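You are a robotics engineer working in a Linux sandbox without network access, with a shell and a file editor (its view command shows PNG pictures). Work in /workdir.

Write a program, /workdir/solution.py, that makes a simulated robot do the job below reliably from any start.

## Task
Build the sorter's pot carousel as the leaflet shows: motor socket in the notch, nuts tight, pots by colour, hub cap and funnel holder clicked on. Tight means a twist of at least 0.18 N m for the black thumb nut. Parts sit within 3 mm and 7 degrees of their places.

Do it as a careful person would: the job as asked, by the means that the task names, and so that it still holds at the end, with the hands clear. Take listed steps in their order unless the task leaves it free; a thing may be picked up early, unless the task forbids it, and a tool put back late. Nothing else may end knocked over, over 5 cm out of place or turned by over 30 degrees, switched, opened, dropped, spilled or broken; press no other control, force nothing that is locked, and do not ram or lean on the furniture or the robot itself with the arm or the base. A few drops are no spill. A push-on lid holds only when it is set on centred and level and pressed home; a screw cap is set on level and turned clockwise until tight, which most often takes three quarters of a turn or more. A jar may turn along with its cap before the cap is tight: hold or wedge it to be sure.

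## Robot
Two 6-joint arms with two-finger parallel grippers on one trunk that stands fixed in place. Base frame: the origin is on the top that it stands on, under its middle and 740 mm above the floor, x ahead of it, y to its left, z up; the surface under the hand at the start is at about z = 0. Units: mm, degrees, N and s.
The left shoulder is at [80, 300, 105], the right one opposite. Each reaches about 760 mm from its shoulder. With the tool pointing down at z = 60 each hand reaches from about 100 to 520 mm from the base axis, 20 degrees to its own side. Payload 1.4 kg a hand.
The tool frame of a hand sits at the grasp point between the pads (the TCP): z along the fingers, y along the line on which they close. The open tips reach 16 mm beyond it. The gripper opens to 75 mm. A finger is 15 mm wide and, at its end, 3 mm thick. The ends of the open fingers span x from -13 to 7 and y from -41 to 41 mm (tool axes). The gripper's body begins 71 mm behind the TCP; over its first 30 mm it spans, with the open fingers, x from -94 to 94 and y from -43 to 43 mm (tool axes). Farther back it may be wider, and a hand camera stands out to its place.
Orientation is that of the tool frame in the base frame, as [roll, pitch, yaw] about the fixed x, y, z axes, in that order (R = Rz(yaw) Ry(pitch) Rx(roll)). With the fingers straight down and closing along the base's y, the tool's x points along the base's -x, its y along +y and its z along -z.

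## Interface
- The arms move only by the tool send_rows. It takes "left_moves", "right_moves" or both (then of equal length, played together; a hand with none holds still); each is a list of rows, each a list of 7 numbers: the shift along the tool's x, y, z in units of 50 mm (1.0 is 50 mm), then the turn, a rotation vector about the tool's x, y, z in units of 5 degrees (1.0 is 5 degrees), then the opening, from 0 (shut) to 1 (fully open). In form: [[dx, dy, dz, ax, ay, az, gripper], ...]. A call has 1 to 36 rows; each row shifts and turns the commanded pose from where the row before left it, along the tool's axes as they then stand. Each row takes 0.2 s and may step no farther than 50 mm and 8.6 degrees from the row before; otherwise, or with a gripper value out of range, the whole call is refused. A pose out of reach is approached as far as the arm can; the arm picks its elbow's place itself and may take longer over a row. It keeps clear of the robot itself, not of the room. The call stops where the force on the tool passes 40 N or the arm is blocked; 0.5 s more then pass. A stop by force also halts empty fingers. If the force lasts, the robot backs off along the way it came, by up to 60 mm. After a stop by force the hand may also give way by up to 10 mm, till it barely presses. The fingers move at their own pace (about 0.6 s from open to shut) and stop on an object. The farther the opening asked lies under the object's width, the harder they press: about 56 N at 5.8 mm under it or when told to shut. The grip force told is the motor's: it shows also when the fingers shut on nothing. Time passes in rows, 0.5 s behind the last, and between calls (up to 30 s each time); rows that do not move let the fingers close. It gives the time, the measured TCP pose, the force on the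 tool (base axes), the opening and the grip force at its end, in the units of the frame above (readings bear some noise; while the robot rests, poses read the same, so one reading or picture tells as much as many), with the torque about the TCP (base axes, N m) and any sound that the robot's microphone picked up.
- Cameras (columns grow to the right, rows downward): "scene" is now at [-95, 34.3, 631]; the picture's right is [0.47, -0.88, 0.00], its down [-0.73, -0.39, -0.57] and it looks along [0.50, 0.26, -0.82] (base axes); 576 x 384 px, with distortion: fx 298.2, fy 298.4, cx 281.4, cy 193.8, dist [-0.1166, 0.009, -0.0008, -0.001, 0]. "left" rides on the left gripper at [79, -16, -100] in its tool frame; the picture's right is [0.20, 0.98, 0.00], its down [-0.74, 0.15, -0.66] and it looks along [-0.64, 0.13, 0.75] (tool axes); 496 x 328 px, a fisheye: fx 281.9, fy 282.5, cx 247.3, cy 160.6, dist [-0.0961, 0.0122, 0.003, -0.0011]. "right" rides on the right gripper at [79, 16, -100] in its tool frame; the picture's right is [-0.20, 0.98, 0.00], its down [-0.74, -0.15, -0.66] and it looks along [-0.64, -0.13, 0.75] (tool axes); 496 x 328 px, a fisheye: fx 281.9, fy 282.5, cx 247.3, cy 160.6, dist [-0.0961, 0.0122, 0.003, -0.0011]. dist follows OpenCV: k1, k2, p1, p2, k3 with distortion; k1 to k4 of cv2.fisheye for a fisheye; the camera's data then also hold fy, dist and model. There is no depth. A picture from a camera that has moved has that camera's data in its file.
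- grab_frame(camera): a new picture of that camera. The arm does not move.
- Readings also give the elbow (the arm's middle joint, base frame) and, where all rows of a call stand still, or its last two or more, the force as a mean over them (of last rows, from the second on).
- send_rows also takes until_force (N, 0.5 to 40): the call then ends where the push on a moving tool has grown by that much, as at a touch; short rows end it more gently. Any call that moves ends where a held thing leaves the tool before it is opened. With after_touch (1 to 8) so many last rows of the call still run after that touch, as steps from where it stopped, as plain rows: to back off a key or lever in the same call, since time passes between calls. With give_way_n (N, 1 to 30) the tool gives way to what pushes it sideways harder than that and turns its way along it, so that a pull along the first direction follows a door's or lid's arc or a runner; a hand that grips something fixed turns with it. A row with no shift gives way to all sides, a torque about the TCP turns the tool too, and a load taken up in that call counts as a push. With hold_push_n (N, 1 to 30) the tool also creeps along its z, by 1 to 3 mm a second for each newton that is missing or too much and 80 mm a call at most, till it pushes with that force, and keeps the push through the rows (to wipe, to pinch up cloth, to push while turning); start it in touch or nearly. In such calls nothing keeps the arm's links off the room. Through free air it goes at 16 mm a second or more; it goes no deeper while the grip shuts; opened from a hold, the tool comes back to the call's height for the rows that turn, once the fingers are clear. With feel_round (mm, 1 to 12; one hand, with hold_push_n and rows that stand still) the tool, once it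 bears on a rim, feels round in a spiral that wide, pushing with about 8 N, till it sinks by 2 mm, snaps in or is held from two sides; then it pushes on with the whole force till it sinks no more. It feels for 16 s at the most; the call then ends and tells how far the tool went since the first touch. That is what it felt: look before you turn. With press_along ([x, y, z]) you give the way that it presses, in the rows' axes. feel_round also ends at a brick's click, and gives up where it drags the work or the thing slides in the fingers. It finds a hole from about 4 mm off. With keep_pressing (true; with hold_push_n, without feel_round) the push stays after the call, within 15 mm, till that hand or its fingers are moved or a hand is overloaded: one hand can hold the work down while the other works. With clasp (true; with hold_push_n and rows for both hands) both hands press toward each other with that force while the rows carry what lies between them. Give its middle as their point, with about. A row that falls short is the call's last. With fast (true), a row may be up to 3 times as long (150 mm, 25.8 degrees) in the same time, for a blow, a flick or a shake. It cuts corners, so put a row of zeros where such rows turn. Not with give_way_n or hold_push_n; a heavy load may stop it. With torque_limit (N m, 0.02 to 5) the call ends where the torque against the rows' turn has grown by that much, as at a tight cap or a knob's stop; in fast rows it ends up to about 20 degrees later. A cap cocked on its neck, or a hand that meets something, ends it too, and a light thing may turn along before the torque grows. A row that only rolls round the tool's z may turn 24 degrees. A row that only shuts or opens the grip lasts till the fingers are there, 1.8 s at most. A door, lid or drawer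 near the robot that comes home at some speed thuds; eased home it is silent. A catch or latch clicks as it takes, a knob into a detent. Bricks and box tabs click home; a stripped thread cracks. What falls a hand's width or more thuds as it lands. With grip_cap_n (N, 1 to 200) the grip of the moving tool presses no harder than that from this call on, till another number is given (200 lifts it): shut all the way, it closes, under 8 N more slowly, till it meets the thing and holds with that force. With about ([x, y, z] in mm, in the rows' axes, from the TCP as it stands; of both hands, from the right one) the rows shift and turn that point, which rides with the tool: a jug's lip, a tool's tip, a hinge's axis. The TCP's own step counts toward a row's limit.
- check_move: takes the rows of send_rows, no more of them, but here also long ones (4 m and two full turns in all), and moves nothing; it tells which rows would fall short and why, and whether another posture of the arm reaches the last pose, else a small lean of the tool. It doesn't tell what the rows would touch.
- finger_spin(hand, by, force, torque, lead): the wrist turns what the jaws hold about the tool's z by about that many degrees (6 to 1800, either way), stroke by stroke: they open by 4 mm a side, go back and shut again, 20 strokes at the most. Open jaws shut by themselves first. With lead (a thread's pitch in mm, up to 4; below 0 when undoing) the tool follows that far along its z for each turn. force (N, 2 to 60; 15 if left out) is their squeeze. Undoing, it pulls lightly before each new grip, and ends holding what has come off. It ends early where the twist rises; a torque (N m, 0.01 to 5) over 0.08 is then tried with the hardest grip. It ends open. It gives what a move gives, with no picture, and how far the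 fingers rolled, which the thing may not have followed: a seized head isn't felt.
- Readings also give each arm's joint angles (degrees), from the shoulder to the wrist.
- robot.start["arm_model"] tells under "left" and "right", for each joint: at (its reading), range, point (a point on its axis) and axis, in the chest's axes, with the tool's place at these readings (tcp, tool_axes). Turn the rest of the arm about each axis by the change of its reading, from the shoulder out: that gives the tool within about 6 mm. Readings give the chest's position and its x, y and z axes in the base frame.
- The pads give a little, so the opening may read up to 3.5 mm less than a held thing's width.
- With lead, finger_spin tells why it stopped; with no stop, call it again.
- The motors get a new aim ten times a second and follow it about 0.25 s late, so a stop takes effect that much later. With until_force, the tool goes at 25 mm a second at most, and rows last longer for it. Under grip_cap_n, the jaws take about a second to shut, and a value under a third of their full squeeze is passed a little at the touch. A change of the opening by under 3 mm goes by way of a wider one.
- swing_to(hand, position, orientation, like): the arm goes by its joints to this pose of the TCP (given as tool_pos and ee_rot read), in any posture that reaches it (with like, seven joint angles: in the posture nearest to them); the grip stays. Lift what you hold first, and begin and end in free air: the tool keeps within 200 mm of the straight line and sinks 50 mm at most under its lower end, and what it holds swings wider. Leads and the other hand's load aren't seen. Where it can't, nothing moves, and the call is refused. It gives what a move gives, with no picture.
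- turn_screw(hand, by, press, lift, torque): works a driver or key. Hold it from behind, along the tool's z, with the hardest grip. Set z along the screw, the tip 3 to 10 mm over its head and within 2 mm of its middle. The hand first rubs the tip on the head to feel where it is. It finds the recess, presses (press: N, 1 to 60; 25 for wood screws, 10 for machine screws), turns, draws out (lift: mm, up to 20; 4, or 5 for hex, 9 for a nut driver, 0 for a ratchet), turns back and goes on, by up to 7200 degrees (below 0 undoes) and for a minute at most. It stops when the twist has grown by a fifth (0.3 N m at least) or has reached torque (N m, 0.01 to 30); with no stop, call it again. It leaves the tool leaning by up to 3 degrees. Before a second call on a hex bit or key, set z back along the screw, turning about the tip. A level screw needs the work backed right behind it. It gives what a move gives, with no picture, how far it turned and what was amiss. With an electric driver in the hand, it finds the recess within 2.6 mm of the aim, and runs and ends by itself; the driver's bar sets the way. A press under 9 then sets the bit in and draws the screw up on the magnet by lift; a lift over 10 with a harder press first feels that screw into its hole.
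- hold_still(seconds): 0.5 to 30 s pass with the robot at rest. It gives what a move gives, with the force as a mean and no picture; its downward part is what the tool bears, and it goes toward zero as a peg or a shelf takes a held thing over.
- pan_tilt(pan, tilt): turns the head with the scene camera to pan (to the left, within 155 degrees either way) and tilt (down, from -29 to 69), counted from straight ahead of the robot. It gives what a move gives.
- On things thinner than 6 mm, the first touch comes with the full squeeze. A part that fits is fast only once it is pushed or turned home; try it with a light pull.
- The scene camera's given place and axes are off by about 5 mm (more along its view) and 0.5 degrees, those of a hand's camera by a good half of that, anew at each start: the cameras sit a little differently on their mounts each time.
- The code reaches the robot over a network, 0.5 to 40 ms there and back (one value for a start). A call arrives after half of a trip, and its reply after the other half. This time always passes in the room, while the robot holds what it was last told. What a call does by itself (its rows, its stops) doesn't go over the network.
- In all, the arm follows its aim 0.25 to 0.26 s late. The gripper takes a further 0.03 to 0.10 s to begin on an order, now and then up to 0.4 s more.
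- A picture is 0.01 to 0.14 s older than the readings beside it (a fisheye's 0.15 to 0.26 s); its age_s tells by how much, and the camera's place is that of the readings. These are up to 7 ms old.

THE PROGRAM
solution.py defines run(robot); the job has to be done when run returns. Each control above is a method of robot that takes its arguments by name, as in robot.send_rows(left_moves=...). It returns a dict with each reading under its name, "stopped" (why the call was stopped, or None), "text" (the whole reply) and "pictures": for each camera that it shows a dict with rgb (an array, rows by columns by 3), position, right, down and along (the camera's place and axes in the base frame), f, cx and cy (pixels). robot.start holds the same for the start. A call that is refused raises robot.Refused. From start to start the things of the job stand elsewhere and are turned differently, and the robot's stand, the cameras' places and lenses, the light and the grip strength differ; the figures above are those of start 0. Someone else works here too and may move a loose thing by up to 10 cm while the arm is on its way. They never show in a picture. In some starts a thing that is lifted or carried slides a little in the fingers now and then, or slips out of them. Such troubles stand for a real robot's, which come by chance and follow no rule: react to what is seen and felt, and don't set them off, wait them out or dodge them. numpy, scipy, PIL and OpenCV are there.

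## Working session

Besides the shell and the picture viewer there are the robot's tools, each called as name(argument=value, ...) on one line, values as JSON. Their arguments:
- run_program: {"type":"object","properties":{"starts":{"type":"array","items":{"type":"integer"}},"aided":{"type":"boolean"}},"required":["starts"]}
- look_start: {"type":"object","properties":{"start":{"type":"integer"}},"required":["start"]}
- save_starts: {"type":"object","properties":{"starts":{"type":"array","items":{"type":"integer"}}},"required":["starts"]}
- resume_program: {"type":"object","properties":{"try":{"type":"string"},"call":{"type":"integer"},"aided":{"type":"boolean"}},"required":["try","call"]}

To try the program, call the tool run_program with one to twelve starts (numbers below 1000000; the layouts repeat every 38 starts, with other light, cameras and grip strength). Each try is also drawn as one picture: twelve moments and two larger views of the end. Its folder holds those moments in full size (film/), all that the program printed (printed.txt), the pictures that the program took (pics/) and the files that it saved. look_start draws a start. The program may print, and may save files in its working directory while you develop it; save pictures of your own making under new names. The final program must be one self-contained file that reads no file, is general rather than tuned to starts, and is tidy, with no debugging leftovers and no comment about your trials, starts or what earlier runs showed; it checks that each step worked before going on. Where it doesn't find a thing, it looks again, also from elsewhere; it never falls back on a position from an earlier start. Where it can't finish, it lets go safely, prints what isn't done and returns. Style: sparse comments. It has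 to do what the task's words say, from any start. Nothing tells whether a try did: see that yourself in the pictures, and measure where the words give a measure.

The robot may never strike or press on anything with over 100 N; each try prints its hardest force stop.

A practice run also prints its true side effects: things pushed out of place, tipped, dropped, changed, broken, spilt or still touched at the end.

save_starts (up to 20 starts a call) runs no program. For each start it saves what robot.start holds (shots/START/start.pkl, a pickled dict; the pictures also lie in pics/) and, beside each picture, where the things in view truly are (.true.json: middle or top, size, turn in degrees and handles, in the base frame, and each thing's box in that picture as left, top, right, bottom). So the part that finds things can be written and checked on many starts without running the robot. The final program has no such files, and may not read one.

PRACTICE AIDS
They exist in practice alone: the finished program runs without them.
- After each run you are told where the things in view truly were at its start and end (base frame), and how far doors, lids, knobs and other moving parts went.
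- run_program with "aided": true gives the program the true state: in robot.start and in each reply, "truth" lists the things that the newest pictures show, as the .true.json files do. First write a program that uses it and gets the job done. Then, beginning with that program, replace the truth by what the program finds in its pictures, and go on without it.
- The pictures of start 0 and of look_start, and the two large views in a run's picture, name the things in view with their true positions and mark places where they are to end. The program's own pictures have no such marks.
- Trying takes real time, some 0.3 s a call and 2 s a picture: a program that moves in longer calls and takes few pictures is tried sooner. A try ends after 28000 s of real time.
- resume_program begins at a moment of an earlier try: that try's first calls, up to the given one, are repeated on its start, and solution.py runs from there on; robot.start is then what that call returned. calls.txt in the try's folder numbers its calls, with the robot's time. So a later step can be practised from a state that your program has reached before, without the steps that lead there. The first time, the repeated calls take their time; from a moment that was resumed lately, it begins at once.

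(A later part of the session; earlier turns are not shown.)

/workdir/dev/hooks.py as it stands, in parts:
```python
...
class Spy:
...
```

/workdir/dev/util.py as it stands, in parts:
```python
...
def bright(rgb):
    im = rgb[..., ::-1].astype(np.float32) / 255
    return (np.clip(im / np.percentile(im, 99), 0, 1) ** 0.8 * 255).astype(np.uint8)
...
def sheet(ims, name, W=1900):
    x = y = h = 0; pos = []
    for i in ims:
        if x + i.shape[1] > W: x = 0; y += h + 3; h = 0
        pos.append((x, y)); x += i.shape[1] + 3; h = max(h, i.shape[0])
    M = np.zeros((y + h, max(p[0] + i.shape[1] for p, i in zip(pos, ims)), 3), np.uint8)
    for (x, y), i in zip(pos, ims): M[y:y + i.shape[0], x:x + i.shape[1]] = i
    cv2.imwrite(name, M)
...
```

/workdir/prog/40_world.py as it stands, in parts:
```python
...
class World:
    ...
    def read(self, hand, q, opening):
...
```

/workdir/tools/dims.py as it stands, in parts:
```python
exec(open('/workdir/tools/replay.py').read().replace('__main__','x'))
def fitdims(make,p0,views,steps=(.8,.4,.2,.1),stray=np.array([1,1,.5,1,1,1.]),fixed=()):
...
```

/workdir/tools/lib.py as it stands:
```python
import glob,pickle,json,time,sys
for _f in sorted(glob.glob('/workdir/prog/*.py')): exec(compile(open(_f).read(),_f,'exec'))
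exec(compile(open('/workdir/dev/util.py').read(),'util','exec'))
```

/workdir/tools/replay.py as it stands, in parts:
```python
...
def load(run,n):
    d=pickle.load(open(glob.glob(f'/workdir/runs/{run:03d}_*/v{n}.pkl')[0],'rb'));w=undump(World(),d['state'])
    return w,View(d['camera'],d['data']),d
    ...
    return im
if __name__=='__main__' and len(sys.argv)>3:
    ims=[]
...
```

run_program(starts=[38,41,45,47,52,55,58,62], aided=true)

```text
start 38: the program ran to its end; ended at 12 s after 18 calls; force stops 0; side effects: club tee was pushed out of place; club tee is still touched; picture: runs/017_start38/film.png
truly, at the start (base frame, mm): carousel base middle [245.0, 356.0, 94.0], turned 94.0 degrees; stepper motor middle [241.0, 148.0, 53.0], turned -57.0 degrees; motor plate middle [342.0, 102.0, 15.0], turned -90.0 degrees; turntable middle [388.0, 675.0, 15.0], turned -90.0 degrees; red sorting pot middle [251.0, 582.0, 22.0], turned -65.0 degrees; yellow sorting pot middle [402.0, 547.0, 22.0], turned 9.0 degrees; green sorting pot middle [248.0, 731.0, 22.0], turned -90.0 degrees; blue sorting pot middle [121.0, 500.0, 18.0], turned -23.0 degrees; feed funnel middle [438.0, -21.0, 31.0], turned -90.0 degrees; black thumb nut middle [100.0, 163.0, 7.0], turned 168.0 degrees; black thumb nut middle [258.0, -47.0, 11.0], turned 119.0 degrees; hub cap middle [468.0, 442.0, 8.0], turned 155.0 degrees; funnel holder middle [435.0, 97.0, 14.0], turned -90.0 degrees; teal club t-shirt middle [345.0, -241.0, 37.0], its own corners (two of the hem, then the upper outer ends) [[412.0, -248.0, 6.0], [336.0, -265.0, 6.0], [315.0, -144.0, 5.0], [392.0, -316.0, 7.0]], the middle of its top edge [238.0, -192.0, 6.0], 18% lying open; shirt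 basket middle [340.0, -232.0, 40.0], turned 180.0 degrees; carousel leaflet middle [612.0, 340.0, 133.0], turned -88.0 degrees
truly, at the end (base frame, mm): carousel base middle [245.0, 356.0, 94.0], turned 94.0 degrees; stepper motor middle [241.0, 148.0, 53.0], turned -57.0 degrees; motor plate middle [342.0, 102.0, 15.0], turned -90.0 degrees; turntable middle [388.0, 675.0, 15.0], turned -90.0 degrees; yellow sorting pot middle [402.0, 547.0, 22.0], turned 9.0 degrees; feed funnel middle [438.0, -21.0, 31.0], turned -90.0 degrees; black thumb nut middle [100.0, 163.0, 7.0], turned 168.0 degrees; black thumb nut middle [258.0, -47.0, 11.0], turned 119.0 degrees; hub cap middle [468.0, 442.0, 8.0], turned 155.0 degrees; funnel holder middle [435.0, 97.0, 14.0], turned -90.0 degrees; teal club t-shirt middle [251.0, -388.0, 139.0], its own corners (two of the hem, then the upper outer ends) [[318.0, -406.0, 46.0], [236.0, -394.0, 86.0], [267.0, -339.0, 51.0], [318.0, -353.0, 44.0]], the middle of its top edge [253.0, -309.0, 61.0], 11% lying open; shirt basket middle [340.0, -232.0, 40.0], turned -180.0 degrees; grey pot tray middle [350.0, 633.0, 5.0], turned -90.0 degrees
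real 1798062044.307977 1798062187.5476148

start 41: the program ran to its end; ended at 13 s after 18 calls; force stops 0; side effects: none; picture: runs/017_start41/film.png
truly, at the start (base frame, mm): carousel base middle [331.0, -83.0, 94.0], turned -5.0 degrees; stepper motor middle [258.0, -241.0, 53.0], turned -90.0 degrees; motor plate middle [342.0, -298.0, 15.0], turned -90.0 degrees; turntable middle [388.0, 275.0, 15.0], turned -90.0 degrees; red sorting pot middle [161.0, 246.0, 18.0], turned -105.0 degrees; yellow sorting pot middle [358.0, 133.0, 22.0], turned -90.0 degrees; green sorting pot middle [242.0, 297.0, 22.0], turned 113.0 degrees; blue sorting pot middle [283.0, 151.0, 22.0], turned -177.0 degrees; feed funnel middle [599.0, -374.0, 23.0], turned -140.0 degrees; black thumb nut middle [256.0, -304.0, 11.0], turned -111.0 degrees; black thumb nut middle [224.0, -427.0, 12.0], turned -169.0 degrees; hub cap middle [411.0, 43.0, 8.0], turned 112.0 degrees; funnel holder middle [435.0, -304.0, 14.0], turned -90.0 degrees; white motor tray middle [350.0, -333.0, 20.0], turned -90.0 degrees; grey pot tray middle [350.0, 233.0, 5.0], turned -90.0 degrees; green plug middle [260.0, 432.0, 7.0], turned 180.0 degrees
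truly, at the end (base frame, mm): carousel base middle [331.0, -83.0, 94.0], turned -5.0 degrees; stepper motor middle [258.0, -241.0, 53.0], turned -90.0 degrees; motor plate middle [342.0, -298.0, 15.0], turned -90.0 degrees; turntable middle [388.0, 275.0, 15.0], turned -90.0 degrees; red sorting pot middle [161.0, 246.0, 18.0], turned -105.0 degrees; yellow sorting pot middle [358.0, 133.0, 22.0], turned -90.0 degrees; green sorting pot middle [242.0, 297.0, 22.0], turned 113.0 degrees; blue sorting pot middle [283.0, 151.0, 22.0], turned -177.0 degrees; feed funnel middle [599.0, -374.0, 23.0], turned -140.0 degrees; black thumb nut middle [256.0, -304.0, 11.0], turned -111.0 degrees; black thumb nut middle [224.0, -427.0, 12.0], turned -169.0 degrees; hub cap middle [411.0, 43.0, 8.0], turned 112.0 degrees; funnel holder middle [435.0, -304.0, 14.0], turned -90.0 degrees; green plug middle [260.0, 432.0, 7.0], turned 180.0 degrees; white motor tray middle [350.0, -333.0, 20.0], turned -90.0 degrees; teal club t-shirt middle [331.0, -642.0, 39.0], its own corners (two of the hem, then the upper outer ends) [[412.0, -647.0, 6.0], [336.0, -665.0, 5.0], [315.0, -544.0, 5.0], [392.0, -715.0, 7.0]], the middle of its top edge [239.0, -589.0, 6.0], 17% lying open
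real 1798061864.1207423 1798061888.0681202

start 45: the program ran to its end; ended at 13 s after 18 calls; force stops 0; side effects: none; picture: runs/017_start45/film.png
truly, at the start (base frame, mm): carousel base middle [312.0, 158.0, 94.0], turned -90.0 degrees; stepper motor middle [144.0, 36.0, 49.0], turned 174.0 degrees; motor plate middle [342.0, -98.0, 15.0], turned -90.0 degrees; turntable middle [388.0, 475.0, 15.0], turned -90.0 degrees; red sorting pot middle [257.0, 365.0, 22.0], turned 3.0 degrees; yellow sorting pot middle [358.0, 333.0, 22.0], turned -90.0 degrees; green sorting pot middle [26.0, 481.0, 18.0], turned 131.0 degrees; blue sorting pot middle [159.0, 332.0, 18.0], turned 53.0 degrees; feed funnel middle [463.0, -152.0, 24.0], turned 58.0 degrees; black thumb nut middle [242.0, -93.0, 11.0], turned 48.0 degrees; black thumb nut middle [327.0, -232.0, 11.0], turned -171.0 degrees; hub cap middle [419.0, 221.0, 8.0], turned -50.0 degrees; funnel holder middle [450.0, -80.0, 14.0], turned -60.0 degrees; teal club t-shirt middle [331.0, -442.0, 39.0], its own corners (two of the hem, then the upper outer ends) [[412.0, -447.0, 6.0], [336.0, -465.0, 5.0], [315.0, -344.0, 5.0], [392.0, -515.0, 7.0]], the middle of its top edge [239.0, -389.0, 6.0], 17% lying open; shirt basket middle [340.0, -432.0, 40.0], turned 180.0 degrees; grey pot tray middle [350.0, 433.0, 5.0], turned -90.0 degrees
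truly, at the end (base frame, mm): carousel base middle [312.0, 158.0, 94.0], turned -90.0 degrees; stepper motor middle [144.0, 36.0, 49.0], turned 174.0 degrees; motor plate middle [342.0, -98.0, 15.0], turned -90.0 degrees; turntable middle [388.0, 475.0, 15.0], turned -90.0 degrees; red sorting pot middle [257.0, 365.0, 22.0], turned 3.0 degrees; yellow sorting pot middle [358.0, 333.0, 22.0], turned -90.0 degrees; blue sorting pot middle [159.0, 332.0, 18.0], turned 53.0 degrees; feed funnel middle [463.0, -152.0, 24.0], turned 58.0 degrees; black thumb nut middle [242.0, -93.0, 11.0], turned 48.0 degrees; black thumb nut middle [327.0, -232.0, 11.0], turned -171.0 degrees; hub cap middle [419.0, 221.0, 8.0], turned -50.0 degrees; funnel holder middle [450.0, -80.0, 14.0], turned -60.0 degrees; teal club t-shirt middle [331.0, -442.0, 39.0], its own corners (two of the hem, then the upper outer ends) [[412.0, -447.0, 6.0], [336.0, -465.0, 5.0], [315.0, -344.0, 5.0], [392.0, -515.0, 7.0]], the middle of its top edge [239.0, -389.0, 6.0], 17% lying open; grey pot tray middle [350.0, 433.0, 5.0], turned -90.0 degrees; shirt basket middle [340.0, -432.0, 40.0], turned 180.0 degrees
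real 1798061861.88657 1798061885.3553867

start 47: the program ran to its end; ended at 13 s after 18 calls; force stops 0; side effects: none; picture: runs/017_start47/film.png
truly, at the start (base frame, mm): carousel base middle [366.0, 266.0, 94.0], turned -10.0 degrees; stepper motor middle [277.0, 23.0, 53.0], turned -64.0 degrees; motor plate middle [342.0, 2.0, 15.0], turned -90.0 degrees; turntable middle [388.0, 575.0, 15.0], turned -90.0 degrees; red sorting pot middle [255.0, 484.0, 22.0], turned -161.0 degrees; yellow sorting pot middle [358.0, 433.0, 22.0], turned -90.0 degrees; green sorting pot middle [248.0, 631.0, 22.0], turned -90.0 degrees; blue sorting pot middle [198.0, 311.0, 18.0], turned 47.0 degrees; feed funnel middle [517.0, -148.0, 20.0], turned -95.0 degrees; black thumb nut middle [201.0, -51.0, 9.0], turned -23.0 degrees; black thumb nut middle [111.0, -187.0, 7.0], turned -55.0 degrees; hub cap middle [421.0, 420.0, 12.0], turned 126.0 degrees; funnel holder middle [429.0, -38.0, 14.0], turned -156.0 degrees; teal club t-shirt middle [331.0, -342.0, 39.0], its own corners (two of the hem, then the upper outer ends) [[412.0, -347.0, 6.0], [336.0, -365.0, 5.0], [315.0, -244.0, 5.0], [392.0, -415.0, 7.0]], the middle of its top edge [239.0, -290.0, 6.0], 17% lying open; shirt basket middle [340.0, -332.0, 40.0], turned 180.0 degrees; carousel leaflet middle [612.0, 279.0, 133.0], turned -89.0 degrees
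truly, at the end (base frame, mm): carousel base middle [366.0, 266.0, 94.0], turned -10.0 degrees; stepper motor middle [277.0, 23.0, 53.0], turned -64.0 degrees; motor plate middle [342.0, 2.0, 15.0], turned -90.0 degrees; turntable middle [388.0, 575.0, 15.0], turned -90.0 degrees; red sorting pot middle [255.0, 484.0, 22.0], turned -161.0 degrees; yellow sorting pot middle [358.0, 433.0, 22.0], turned -90.0 degrees; blue sorting pot middle [198.0, 311.0, 18.0], turned 47.0 degrees; feed funnel middle [517.0, -148.0, 20.0], turned -95.0 degrees; black thumb nut middle [201.0, -51.0, 9.0], turned -23.0 degrees; hub cap middle [421.0, 420.0, 12.0], turned 126.0 degrees; funnel holder middle [429.0, -38.0, 14.0], turned -156.0 degrees; teal club t-shirt middle [331.0, -342.0, 39.0], its own corners (two of the hem, then the upper outer ends) [[412.0, -347.0, 6.0], [336.0, -365.0, 5.0], [315.0, -244.0, 5.0], [392.0, -415.0, 7.0]], the middle of its top edge [239.0, -290.0, 6.0], 17% lying open; shirt basket middle [340.0, -332.0, 40.0], turned 180.0 degrees; grey pot tray middle [350.0, 533.0, 5.0], turned -90.0 degrees; yellow plug middle [155.0, 732.0, 7.0], turned 180.0 degrees
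real 1798061839.3897595 1798061860.015466

start 52: the program ran to its end; ended at 12 s after 18 calls; force stops 0; side effects: none; picture: runs/017_start52/film.png
truly, at the start (base frame, mm): carousel base middle [321.0, 173.0, 94.0], turned 173.0 degrees; stepper motor middle [95.0, -52.0, 49.0], turned -150.0 degrees; motor plate middle [346.0, -95.0, 15.0], turned -92.0 degrees; turntable middle [388.0, 475.0, 15.0], turned -90.0 degrees; red sorting pot middle [248.0, 501.0, 22.0], turned 0.0 degrees; yellow sorting pot middle [358.0, 333.0, 22.0], turned -90.0 degrees; green sorting pot middle [106.0, 484.0, 18.0], turned -1.0 degrees; blue sorting pot middle [260.0, 329.0, 22.0], turned 71.0 degrees; feed funnel middle [385.0, -248.0, 27.0], turned 157.0 degrees; black thumb nut middle [225.0, -143.0, 12.0], turned 24.0 degrees; black thumb nut middle [308.0, -235.0, 11.0], turned -171.0 degrees; hub cap middle [442.0, 333.0, 12.0], turned -90.0 degrees; funnel holder middle [439.0, -104.0, 14.0], turned -92.0 degrees; teal club t-shirt middle [331.0, -442.0, 39.0], its own corners (two of the hem, then the upper outer ends) [[412.0, -447.0, 6.0], [336.0, -465.0, 5.0], [315.0, -344.0, 5.0], [392.0, -515.0, 7.0]], the middle of its top edge [239.0, -389.0, 6.0], 17% lying open; shirt basket middle [340.0, -432.0, 40.0], turned 180.0 degrees; grey pot tray middle [350.0, 433.0, 5.0], turned -90.0 degrees
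truly, at the end (base frame, mm): carousel base middle [321.0, 173.0, 94.0], turned 173.0 degrees; stepper motor middle [95.0, -52.0, 49.0], turned -150.0 degrees; motor plate middle [346.0, -95.0, 15.0], turned -92.0 degrees; turntable middle [388.0, 475.0, 15.0], turned -90.0 degrees; red sorting pot middle [248.0, 501.0, 22.0], turned 0.0 degrees; yellow sorting pot middle [358.0, 333.0, 22.0], turned -90.0 degrees; blue sorting pot middle [260.0, 329.0, 22.0], turned 71.0 degrees; feed funnel middle [385.0, -248.0, 27.0], turned 157.0 degrees; black thumb nut middle [225.0, -143.0, 12.0], turned 24.0 degrees; black thumb nut middle [308.0, -235.0, 11.0], turned -171.0 degrees; hub cap middle [442.0, 333.0, 12.0], turned -90.0 degrees; funnel holder middle [439.0, -104.0, 14.0], turned -92.0 degrees; teal club t-shirt middle [331.0, -442.0, 39.0], its own corners (two of the hem, then the upper outer ends) [[412.0, -447.0, 6.0], [336.0, -465.0, 5.0], [315.0, -344.0, 5.0], [392.0, -515.0, 7.0]], the middle of its top edge [239.0, -389.0, 6.0], 17% lying open; shirt basket middle [340.0, -432.0, 40.0], turned 180.0 degrees; grey pot tray middle [350.0, 433.0, 5.0], turned -90.0 degrees
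real 1798061838.248221 1798061964.968279

start 55: the program ran to its end; ended at 12 s after 18 calls; force stops 0; side effects: none; picture: runs/017_start55/film.png
truly, at the start (base frame, mm): carousel base middle [285.0, 152.0, 94.0], turned -83.0 degrees; stepper motor middle [265.0, -69.0, 53.0], turned 71.0 degrees; motor plate middle [342.0, -98.0, 15.0], turned -90.0 degrees; turntable middle [388.0, 475.0, 15.0], turned -90.0 degrees; red sorting pot middle [248.0, 448.0, 22.0], turned -90.0 degrees; yellow sorting pot middle [365.0, 343.0, 22.0], turned 110.0 degrees; green sorting pot middle [142.0, 472.0, 18.0], turned -134.0 degrees; blue sorting pot middle [235.0, 384.0, 22.0], turned -100.0 degrees; feed funnel middle [395.0, -233.0, 28.0], turned 27.0 degrees; black thumb nut middle [222.0, -170.0, 12.0], turned 94.0 degrees; black thumb nut middle [130.0, -91.0, 7.0], turned 173.0 degrees; hub cap middle [479.0, 255.0, 8.0], turned 101.0 degrees; funnel holder middle [437.0, -137.0, 14.0], turned 67.0 degrees; teal club t-shirt middle [331.0, -442.0, 39.0], its own corners (two of the hem, then the upper outer ends) [[412.0, -447.0, 6.0], [336.0, -465.0, 5.0], [315.0, -344.0, 5.0], [392.0, -515.0, 7.0]], the middle of its top edge [239.0, -389.0, 6.0], 17% lying open; shirt basket middle [340.0, -432.0, 40.0], turned 180.0 degrees; grey pot tray middle [350.0, 433.0, 5.0], turned -90.0 degrees
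truly, at the end (base frame, mm): carousel base middle [285.0, 152.0, 94.0], turned -83.0 degrees; stepper motor middle [265.0, -69.0, 53.0], turned 71.0 degrees; motor plate middle [342.0, -98.0, 15.0], turned -90.0 degrees; turntable middle [388.0, 475.0, 15.0], turned -90.0 degrees; red sorting pot middle [248.0, 448.0, 22.0], turned -90.0 degrees; yellow sorting pot middle [365.0, 343.0, 22.0], turned 110.0 degrees; blue sorting pot middle [235.0, 384.0, 22.0], turned -100.0 degrees; hub cap middle [479.0, 255.0, 8.0], turned 101.0 degrees; funnel holder middle [437.0, -137.0, 14.0], turned 67.0 degrees; teal club t-shirt middle [331.0, -442.0, 39.0], its own corners (two of the hem, then the upper outer ends) [[412.0, -447.0, 6.0], [336.0, -465.0, 5.0], [315.0, -344.0, 5.0], [392.0, -515.0, 7.0]], the middle of its top edge [239.0, -389.0, 6.0], 17% lying open; shirt basket middle [340.0, -432.0, 40.0], turned 180.0 degrees; grey pot tray middle [350.0, 433.0, 5.0], turned -90.0 degrees
real 1798061836.7656026 1798061856.4516492

start 58: the program ran to its end; ended at 13 s after 18 calls; force stops 0; side effects: none; picture: runs/017_start58/film.png
truly, at the start (base frame, mm): carousel base middle [364.0, -84.0, 94.0], turned -6.0 degrees; stepper motor middle [282.0, -256.0, 53.0], turned -179.0 degrees; motor plate middle [342.0, -298.0, 15.0], turned -90.0 degrees; turntable middle [388.0, 275.0, 15.0], turned -90.0 degrees; red sorting pot middle [153.0, 201.0, 18.0], turned -101.0 degrees; yellow sorting pot middle [380.0, 112.0, 22.0], turned -146.0 degrees; green sorting pot middle [61.0, 158.0, 18.0], turned 69.0 degrees; blue sorting pot middle [300.0, 44.0, 18.0], turned 6.0 degrees; feed funnel middle [435.0, -360.0, 27.0], turned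 -63.0 degrees; black thumb nut middle [235.0, -321.0, 11.0], turned -6.0 degrees; black thumb nut middle [265.0, -466.0, 12.0], turned -26.0 degrees; hub cap middle [415.0, 26.0, 8.0], turned -5.0 degrees; funnel holder middle [527.0, -336.0, 10.0], turned 65.0 degrees; white motor tray middle [350.0, -333.0, 20.0], turned -90.0 degrees; grey pot tray middle [350.0, 233.0, 5.0], turned -90.0 degrees; green plug middle [260.0, 432.0, 7.0], turned 180.0 degrees
truly, at the end (base frame, mm): carousel base middle [364.0, -84.0, 94.0], turned -6.0 degrees; motor plate middle [342.0, -298.0, 15.0], turned -90.0 degrees; turntable middle [388.0, 275.0, 15.0], turned -90.0 degrees; red sorting pot middle [153.0, 201.0, 18.0], turned -101.0 degrees; yellow sorting pot middle [380.0, 112.0, 22.0], turned -146.0 degrees; green sorting pot middle [61.0, 158.0, 18.0], turned 69.0 degrees; blue sorting pot middle [300.0, 44.0, 18.0], turned 6.0 degrees; feed funnel middle [435.0, -360.0, 27.0], turned -63.0 degrees; black thumb nut middle [265.0, -466.0, 12.0], turned -26.0 degrees; hub cap middle [415.0, 26.0, 8.0], turned -5.0 degrees; funnel holder middle [527.0, -336.0, 10.0], turned 65.0 degrees; green plug middle [260.0, 432.0, 7.0], turned 180.0 degrees; white motor tray middle [350.0, -333.0, 20.0], turned -90.0 degrees; teal club t-shirt middle [331.0, -642.0, 39.0], its own corners (two of the hem, then the upper outer ends) [[412.0, -647.0, 6.0], [336.0, -665.0, 5.0], [315.0, -544.0, 5.0], [392.0, -715.0, 7.0]], the middle of its top edge [239.0, -589.0, 6.0], 17% lying open; shirt basket middle [340.0, -632.0, 40.0], turned 180.0 degrees; grey pot tray middle [350.0, 233.0, 5.0], turned -90.0 degrees
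real 1798061838.5259745 1798061858.5257862

start 62: the program ran to its end; ended at 13 s after 18 calls; force stops 0; side effects: none; picture: runs/017_start62/film.png
truly, at the start (base frame, mm): carousel base middle [348.0, 155.0, 94.0], turned -166.0 degrees; stepper motor middle [258.0, -41.0, 53.0], turned -90.0 degrees; motor plate middle [342.0, -98.0, 15.0], turned -90.0 degrees; turntable middle [386.0, 460.0, 15.0], turned -89.0 degrees; red sorting pot middle [181.0, 421.0, 18.0], turned 165.0 degrees; yellow sorting pot middle [319.0, 318.0, 22.0], turned -119.0 degrees; green sorting pot middle [98.0, 484.0, 18.0], turned 155.0 degrees; blue sorting pot middle [235.0, 320.0, 22.0], turned -16.0 degrees; feed funnel middle [576.0, -156.0, 23.0], turned 39.0 degrees; black thumb nut middle [181.0, -31.0, 7.0], turned 114.0 degrees; black thumb nut middle [211.0, -182.0, 13.0], turned 90.0 degrees; hub cap middle [400.0, 336.0, 12.0], turned -72.0 degrees; funnel holder middle [434.0, -133.0, 14.0], turned -11.0 degrees; grey pot tray middle [349.0, 418.0, 5.0], turned -89.0 degrees; teal club t-shirt middle [331.0, -442.0, 39.0], its own corners (two of the hem, then the upper outer ends) [[412.0, -447.0, 6.0], [336.0, -465.0, 5.0], [315.0, -344.0, 5.0], [392.0, -515.0, 7.0]], the middle of its top edge [239.0, -389.0, 6.0], 17% lying open; shirt basket middle [340.0, -432.0, 40.0], turned 180.0 degrees
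truly, at the end (base frame, mm): carousel base middle [348.0, 155.0, 94.0], turned -166.0 degrees; stepper motor middle [258.0, -41.0, 53.0], turned -90.0 degrees; motor plate middle [342.0, -98.0, 15.0], turned -90.0 degrees; turntable middle [386.0, 460.0, 15.0], turned -89.0 degrees; yellow sorting pot middle [319.0, 318.0, 22.0], turned -119.0 degrees; blue sorting pot middle [235.0, 320.0, 22.0], turned -16.0 degrees; feed funnel middle [576.0, -156.0, 23.0], turned 39.0 degrees; black thumb nut middle [181.0, -31.0, 7.0], turned 114.0 degrees; black thumb nut middle [211.0, -182.0, 13.0], turned 90.0 degrees; hub cap middle [400.0, 336.0, 12.0], turned -72.0 degrees; funnel holder middle [434.0, -133.0, 14.0], turned -11.0 degrees; teal club t-shirt middle [331.0, -442.0, 39.0], its own corners (two of the hem, then the upper outer ends) [[412.0, -447.0, 6.0], [336.0, -465.0, 5.0], [315.0, -344.0, 5.0], [392.0, -515.0, 7.0]], the middle of its top edge [239.0, -389.0, 6.0], 17% lying open; shirt basket middle [340.0, -432.0, 40.0], turned 180.0 degrees; grey pot tray middle [349.0, 418.0, 5.0], turned -89.0 degrees; white motor tray middle [350.0, -133.0, 20.0], turned -90.0 degrees
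real 1798061866.4615364 1798061890.9459708
```

```bash
cd /workdir; grep -h real runs/0{17,18,19,20,21,22,23,24}*/printed.txt; cat runs/017*/calls.txt
```

```text
real 1798062044.307977 1798062187.5476148
real 1798061864.1207423 1798061888.0681202
real 1798061861.88657 1798061885.3553867
real 1798061839.3897595 1798061860.015466
real 1798061838.248221 1798061964.968279
real 1798061836.7656026 1798061856.4516492
real 1798061838.5259745 1798061858.5257862
real 1798061866.4615364 1798061890.9459708
1 0.8 s swing_to
2 1.6 s swing_to
3 2.9 s pan_tilt
4 2.9 s grab_frame
5 4.3 s pan_tilt
6 4.3 s grab_frame
7 5.8 s pan_tilt
8 5.8 s grab_frame
9 5.8 s grab_frame
10 7.0 s swing_to
11 7.0 s grab_frame
12 8.3 s swing_to
13 9.3 s pan_tilt
14 9.3 s grab_frame
15 10.8 s pan_tilt
16 10.8 s grab_frame
17 12.3 s pan_tilt
18 12.3 s grab_frame
1 1.4 s swing_to
2 2.2 s swing_to
3 3.8 s pan_tilt
4 3.8 s grab_frame
5 5.3 s pan_tilt
6 5.3 s grab_frame
7 6.8 s pan_tilt
8 6.8 s grab_frame
9 6.8 s grab_frame
10 8.0 s swing_to
11 8.1 s grab_frame
12 9.3 s swing_to
13 10.3 s pan_tilt
14 10.3 s grab_frame
15 11.8 s pan_tilt
16 11.8 s grab_frame
17 13.3 s pan_tilt
18 13.3 s grab_frame
1 0.8 s swing_to
2 1.7 s swing_to
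3 3.0 s pan_tilt
4 3.0 s grab_frame
5 4.5 s pan_tilt
6 4.5 s grab_frame
7 6.0 s pan_tilt
8 6.0 s grab_frame
9 6.0 s grab_frame
10 7.3 s swing_to
11 7.3 s grab_frame
12 8.5 s swing_to
13 9.6 s pan_tilt
14 9.6 s grab_frame
15 11.1 s pan_tilt
16 11.1 s grab_frame
17 12.6 s pan_tilt
18 12.6 s grab_frame
1 0.9 s swing_to
2 1.7 s swing_to
3 3.1 s pan_tilt
4 3.1 s grab_frame
5 4.7 s pan_tilt
6 4.7 s grab_frame
7 6.2 s pan_tilt
8 6.2 s grab_frame
9 6.2 s grab_frame
10 7.6 s swing_to
11 7.6 s grab_frame
12 8.9 s swing_to
13 9.9 s pan_tilt
14 9.9 s grab_frame
15 11.4 s pan_tilt
16 11.5 s grab_frame
17 13.0 s pan_tilt
18 13.0 s grab_frame
1 0.8 s swing_to
2 1.7 s swing_to
3 3.0 s pan_tilt
4 3.0 s grab_frame
5 4.5 s pan_tilt
6 4.5 s grab_frame
7 6.0 s pan_tilt
8 6.0 s grab_frame
9 6.0 s grab_frame
10 7.2 s swing_to
11 7.2 s grab_frame
12 8.5 s swing_to
13 9.5 s pan_tilt
14 9.5 s grab_frame
15 11.0 s pan_tilt
16 11.0 s grab_frame
17 12.5 s pan_tilt
18 12.5 s grab_frame
1 0.9 s swing_to
2 1.7 s swing_to
3 3.1 s pan_tilt
4 3.1 s grab_frame
5 4.6 s pan_tilt
6 4.6 s grab_frame
7 6.0 s pan_tilt
8 6.0 s grab_frame
9 6.1 s grab_frame
10 7.3 s swing_to
11 7.3 s grab_frame
12 8.5 s swing_to
13 9.5 s pan_tilt
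14 9.5 s grab_frame
15 11.0 s pan_tilt
16 11.0 s grab_frame
17 12.5 s pan_tilt
18 12.5 s grab_frame
1 0.9 s swing_to
2 1.7 s swing_to
3 3.4 s pan_tilt
4 3.4 s grab_frame
5 4.9 s pan_tilt
6 4.9 s grab_frame
7 6.4 s pan_tilt
8 6.5 s grab_frame
9 6.5 s grab_frame
10 7.7 s swing_to
11 7.8 s grab_frame
12 9.0 s swing_to
13 10.0 s pan_tilt
14 10.0 s grab_frame
15 11.5 s pan_tilt
16 11.6 s grab_frame
17 13.1 s pan_tilt
18 13.1 s grab_frame
1 0.8 s swing_to
2 1.7 s swing_to
3 3.1 s pan_tilt
4 3.1 s grab_frame
5 4.6 s pan_tilt
6 4.6 s grab_frame
7 6.1 s pan_tilt
8 6.1 s grab_frame
9 6.2 s grab_frame
10 7.4 s swing_to
11 7.4 s grab_frame
12 8.6 s swing_to
13 9.7 s pan_tilt
14 9.7 s grab_frame
15 11.2 s pan_tilt
16 11.2 s grab_frame
17 12.7 s pan_tilt
18 12.7 s grab_framegrep: runs/018*/printed.txt: No such file or directory
grep: runs/019*/printed.txt: No such file or directory
grep: runs/020*/printed.txt: No such file or directory
grep: runs/021*/printed.txt: No such file or directory
grep: runs/022*/printed.txt: No such file or directory
grep: runs/023*/printed.txt: No such file or directory
grep: runs/024*/printed.txt: No such file or directory
```

```bash
cd /workdir && cat > tools/surv.py <<'E'
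exec(open('/workdir/tools/replay.py').read().replace('__main__','x'))
def survey(n):
    f=sorted(glob.glob(f'/workdir/runs/*_start{n}/survey.pkl'))[-1]
    return pickle.load(open(f,'rb'))
E
python3 -c "
exec(open('tools/surv.py').read())
S=survey(38);st=pickle.load(open('shots/0/start.pkl','rb'))
ims=[bright(s['data']['rgb']) for s in S if s['camera']!='left']+[bright(st['pictures']['right']['rgb']),cv2.imread(sorted(glob.glob('runs/017_start38/film/*'))[0])]
sheet(ims,'view/a.png',1800)"; ls runs/017_start38/film runs/017_start38/pics
```

```text
runs/017_start38/film:
00_0s.png
01_3s.png
02_3s.png
03_4s.png
04_6s.png
05_6s.png
06_9s.png
07_9s.png
08_11s.png
09_12s.png
10_12s.png
11_12s.png

runs/017_start38/pics:
000_left.json
000_left.png
000_right.json
000_right.png
000_scene.json
000_scene.png
004_scene.json
004_scene.png
006_scene.json
006_scene.png
008_scene.json
008_scene.png
009_left.json
009_left.png
011_right.json
011_right.png
014_scene.json
014_scene.png
016_scene.json
016_scene.png
018_scene.json
018_scene.png
```

View /workdir/view/a.png

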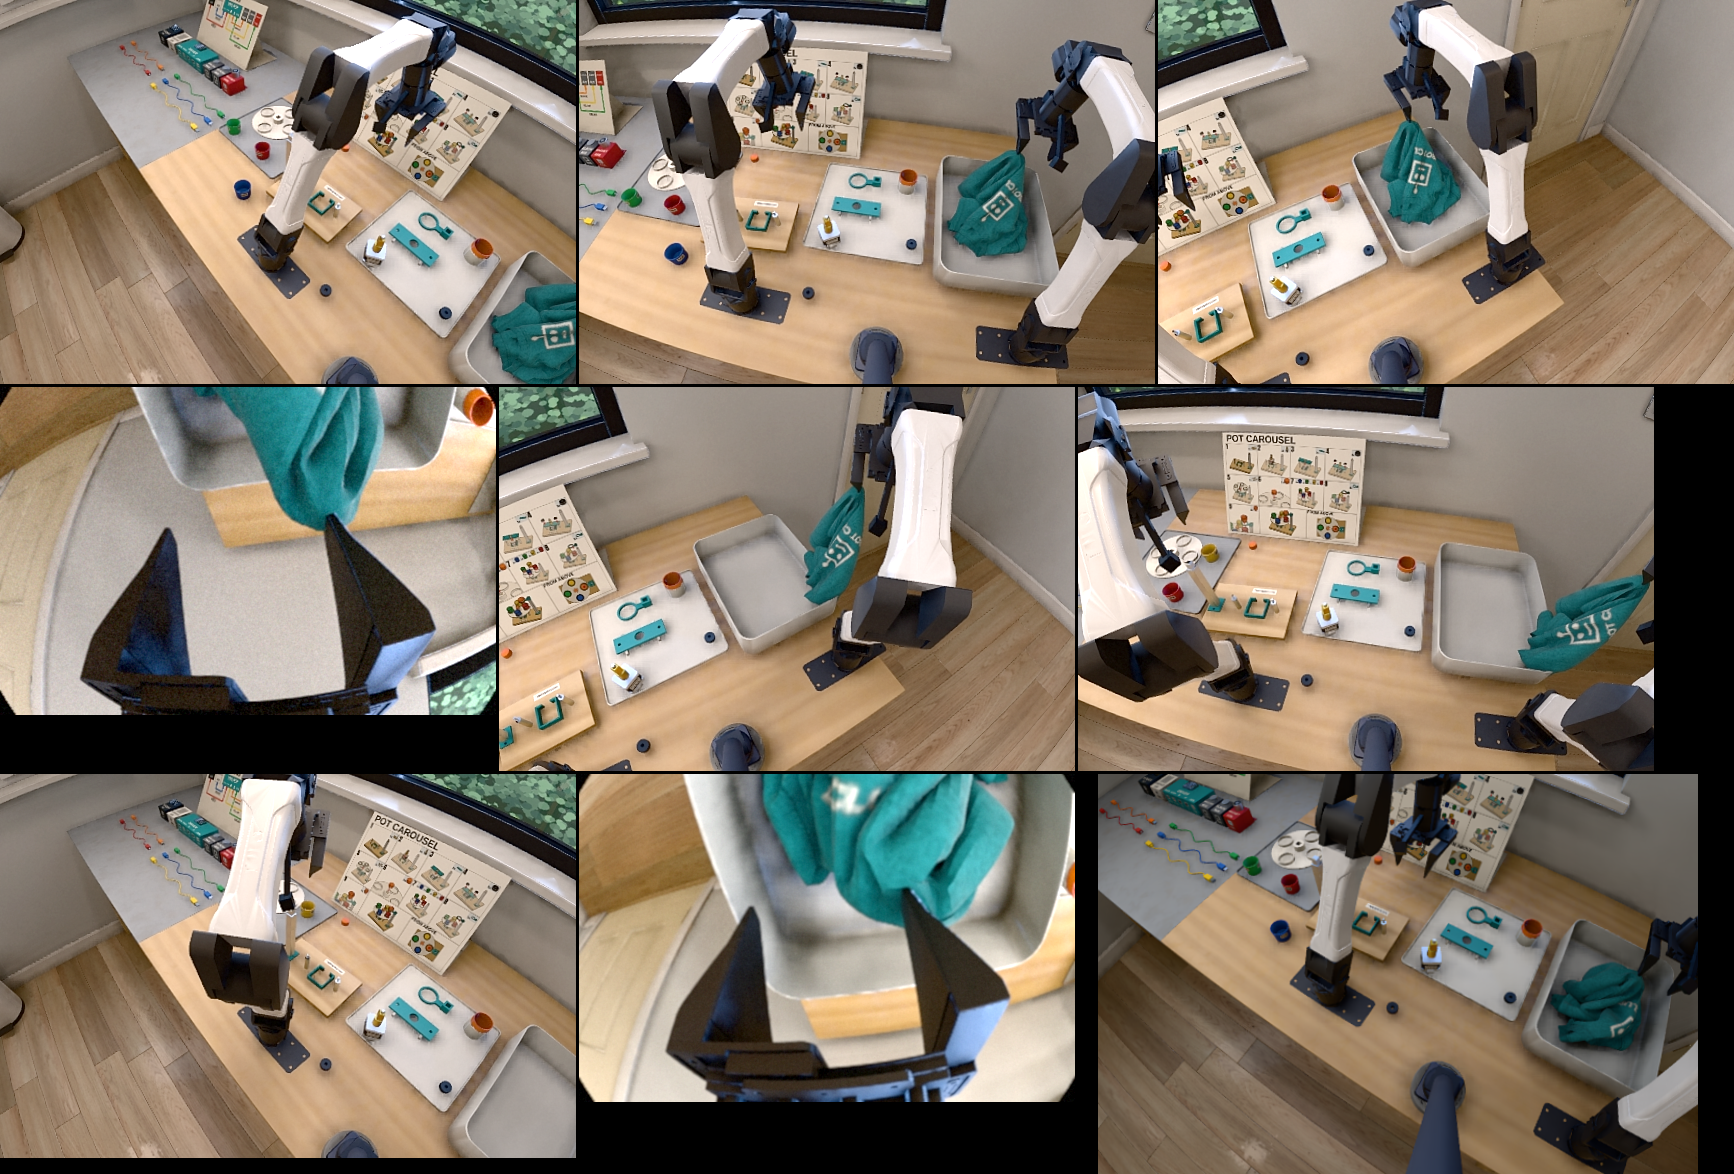

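```bash
cd /workdir && python3 -c "
exec(open('tools/surv.py').read())
ims=[]
for n in range(38):
    st=pickle.load(open(f'shots/{n}/start.pkl','rb'));T={}
    for f in glob.glob(f'shots/{n}/pics/*.true.json'):
        for t in json.load(open(f))['things']: T[t['name']]=t
    s=T.get('teal club t-shirt');b=T.get('shirt basket')
    if b and b['centre'][1]>-400:
        print(n,b['centre'][1],np.round(st['right_tool_pos']),np.round(st['right_ee_rot']),st['right_wrist_force'],s.get('centre'),s.get('foot_top_z'))
        i=bright(st['pictures']['right']['rgb'])[20:220,100:420].copy();cv2.putText(i,str(n),(3,14),0,.5,(0,255,255));ims.append(i)
sheet(ims,'view/a.png',1950);print(s)
"; for r in runs/002* runs/004*; do grep -i "side eff" $r/*.txt | head -2; done
```

```text
0 -232.0 [ 398. -296.  120.] [180.  -2. 180.] [-0.8, 0.6, -0.2] [355.0, -240.0, 37.0] None
1 -232.0 [ 397. -296.  120.] [180.  -2. 180.] [0.2, 0.5, 0.4] [346.0, -242.0, 38.0] None
2 -232.0 [ 397. -296.  120.] [180.  -2. 180.] [-0.2, 0.4, 0.5] [344.0, -241.0, 37.0] None
4 -332.0 [ 396. -295.  120.] [180.  -2. 180.] [0.7, 0.3, 0.5] [331.0, -342.0, 39.0] None
5 -232.0 [ 396. -296.  122.] [180.  -1. 180.] [0.7, 0.8, -0.3] [342.0, -242.0, 38.0] None
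6 -232.0 [ 398. -296.  120.] [ 179.   -2. -179.] [0.3, 0.8, -0.2] [344.0, -241.0, 37.0] None
9 -332.0 [ 396. -295.  119.] [ 179.   -2. -180.] [-0.8, 0.6, 0.3] [331.0, -342.0, 39.0] None
10 -332.0 [ 397. -296.  120.] [180.  -2. 180.] [0.3, -1.1, -0.4] [331.0, -342.0, 39.0] None
11 -332.0 [ 396. -296.  119.] [180.  -2. 180.] [0.0, -0.4, -1.0] [331.0, -342.0, 39.0] None
12 -332.0 [ 397. -295.  120.] [180.  -2. 180.] [0.9, 0.2, 0.0] [331.0, -342.0, 39.0] None
13 -332.0 [ 398. -295.  119.] [ 180.   -2. -180.] [0.3, 0.6, 0.9] [331.0, -342.0, 39.0] None
15 -332.0 [ 399. -295.  119.] [180.  -1. 180.] [-0.4, -0.2, -0.2] [331.0, -342.0, 39.0] None
19 -332.0 [ 397. -298.  119.] [-179.   -2. -180.] [0.3, -0.4, -0.6] [331.0, -342.0, 39.0] None
23 -232.0 [ 397. -296.  119.] [ 180.   -1. -180.] [-0.5, -0.3, -0.5] [344.0, -242.0, 38.0] None
25 -232.0 [ 397. -296.  119.] [180.  -2. 180.] [0.8, -0.4, 0.2] [345.0, -241.0, 37.0] None
28 -332.0 [ 397. -295.  119.] [180.  -2. 180.] [0.1, 1.1, 0.4] [331.0, -342.0, 39.0] None
30 -232.0 [ 397. -296.  119.] [180.  -2. 180.] [-0.4, -0.4, 0.4] [343.0, -241.0, 37.0] None
31 -332.0 [ 394. -296.  120.] [ 180.   -2. -179.] [-0.1, 0.0, 0.6] [331.0, -342.0, 39.0] None
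32 -332.0 [ 399. -295.  119.] [ 179.   -1. -180.] [-0.2, -0.2, -0.2] [331.0, -342.0, 39.0] None
33 -332.0 [ 397. -295.  119.] [180.  -2. 180.] [1.0, 0.6, -0.6] [331.0, -342.0, 39.0] None
34 -232.0 [ 397. -296.  120.] [180.  -2. 180.] [0.0, 0.2, 0.4] [346.0, -243.0, 37.0] None
36 -232.0 [ 397. -296.  121.] [ 180.   -2. -179.] [0.3, 0.0, -0.9] [345.0, -241.0, 37.0] None
{'name': 'teal club t-shirt', 'centre': [331.0, -442.0, 39.0], 'corners': [[229.0, -379.0, 11.0], [293.0, -527.0, 14.0], [440.0, -510.0, 8.0], [359.0, -342.0, 10.0]], 'top_z': 132.0, 'own_corners': [[412.0, -447.0, 6.0], [336.0, -465.0, 5.0], [315.0, -344.0, 5.0], [392.0, -515.0, 7.0]], 'lies_open': 0.17, 'neck': [239.0, -389.0, 6.0]}grep: runs/002_start1/*.txt: No such file or directory
```

View /workdir/view/a.png

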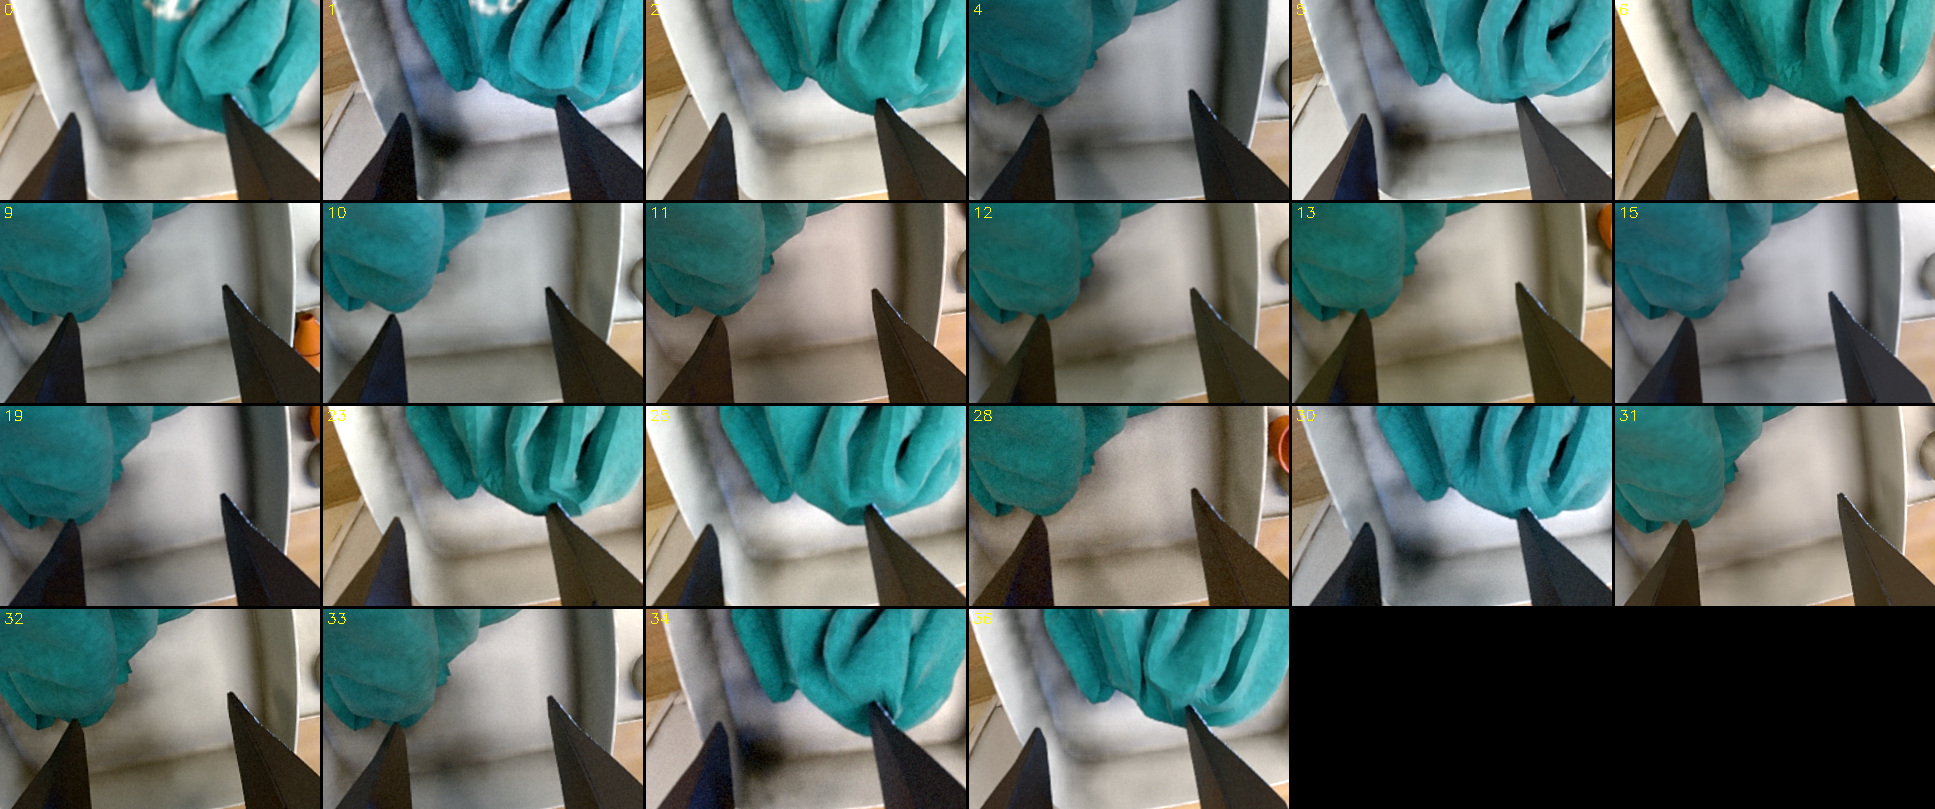

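```bash
cd /workdir
ls -l --time-style=full-iso runs/017_start52/pics/*.png | cut -c40- ; cat > dev/s2.py <<'E'
def run(robot):
    R = Spy(robot); bx = [t for t in robot.start['truth'] if t['name'] == 'carousel base'][0]['centre'][0]
    mode = {245: 'up', 345: 'close', 342: 'out', 284: 'side'}[int(bx)]
    def mv(rows, **k): return R.send_rows(right_moves=[[x / 50, y / 50, z / 50, a / 5, b / 5, c / 5, g] for x, y, z, a, b, c, g in rows], **k)
    def chk(tag):
        r = R.grab_frame(camera='right'); s = [t for t in r['truth'] if 'shirt' in t['name'] and 'top_z' in t]
        top = s[0]['top_z'] if s else None; print(mode, tag, 'top', top, 'tcp', R.pos, s[0]['centre'] if s else None, int(time.time() - t0)); return top is not None and top > R.pos[2] - 25
    def go(rows, **k): R.pos = mv(rows, **k)['right_tool_pos']
    t0 = time.time()
    if mode == 'close': go([(0, 0, 0, 0, 0, 0, 0.1)] * 3); go([(0, 0, -10, 0, 0, 0, 0.1)] * 6)
    if mode == 'up': go([(0, 0, -5, 0, 0, 0, 1)] * 12)
    if mode == 'out': go([(-10, 0, 0, 0, 0, 0, 1)] * 3 + [(0, 0, -10, 0, -2, 0, 1)] * 6)
    if mode == 'side': go([(0, -10, 0, 0, 0, 0, 1)] * 4 + [(0, 0, -10, 0, 0, 0, 1)] * 6)
    if not chk('first'): return
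    go([(0, 0, 0, 0, 0, 0, 0)] * 3 + [(0, 0, 0, 0, 0, 0, 1)] * 3)
    if not chk('shut-open'): return
    go([(0, 0, 0, 0, 0, 24, 1)] * 3 + [(0, 0, 0, 0, 0, -24, 1)] * 3)
    if not chk('roll'): return
    go([(0, 0, 45, 0, 0, 0, 1), (0, 0, 0, 0, 0, 0, 1), (0, 0, -45, 0, 0, 0, 1), (0, 0, 0, 0, 0, 0, 1)] * 2, fast=True)
    if not chk('jerk'): return
    go([(0, 0, 0, 0, -8, 0, 1)] * 5); chk('tilt')
E
./mk hooks s2
```

```text
-01 00:00:00.000000000 +0000 runs/017_start52/pics/000_left.png
-01 00:00:00.000000000 +0000 runs/017_start52/pics/000_right.png
-01 00:00:00.000000000 +0000 runs/017_start52/pics/000_scene.png
-01 00:00:00.000000000 +0000 runs/017_start52/pics/004_scene.png
-01 00:00:00.000000000 +0000 runs/017_start52/pics/006_scene.png
-01 00:00:00.000000000 +0000 runs/017_start52/pics/008_scene.png
-01 00:00:00.000000000 +0000 runs/017_start52/pics/009_left.png
-01 00:00:00.000000000 +0000 runs/017_start52/pics/011_right.png
-01 00:00:00.000000000 +0000 runs/017_start52/pics/014_scene.png
-01 00:00:00.000000000 +0000 runs/017_start52/pics/016_scene.png
-01 00:00:00.000000000 +0000 runs/017_start52/pics/018_scene.png
1617 solution.py
```

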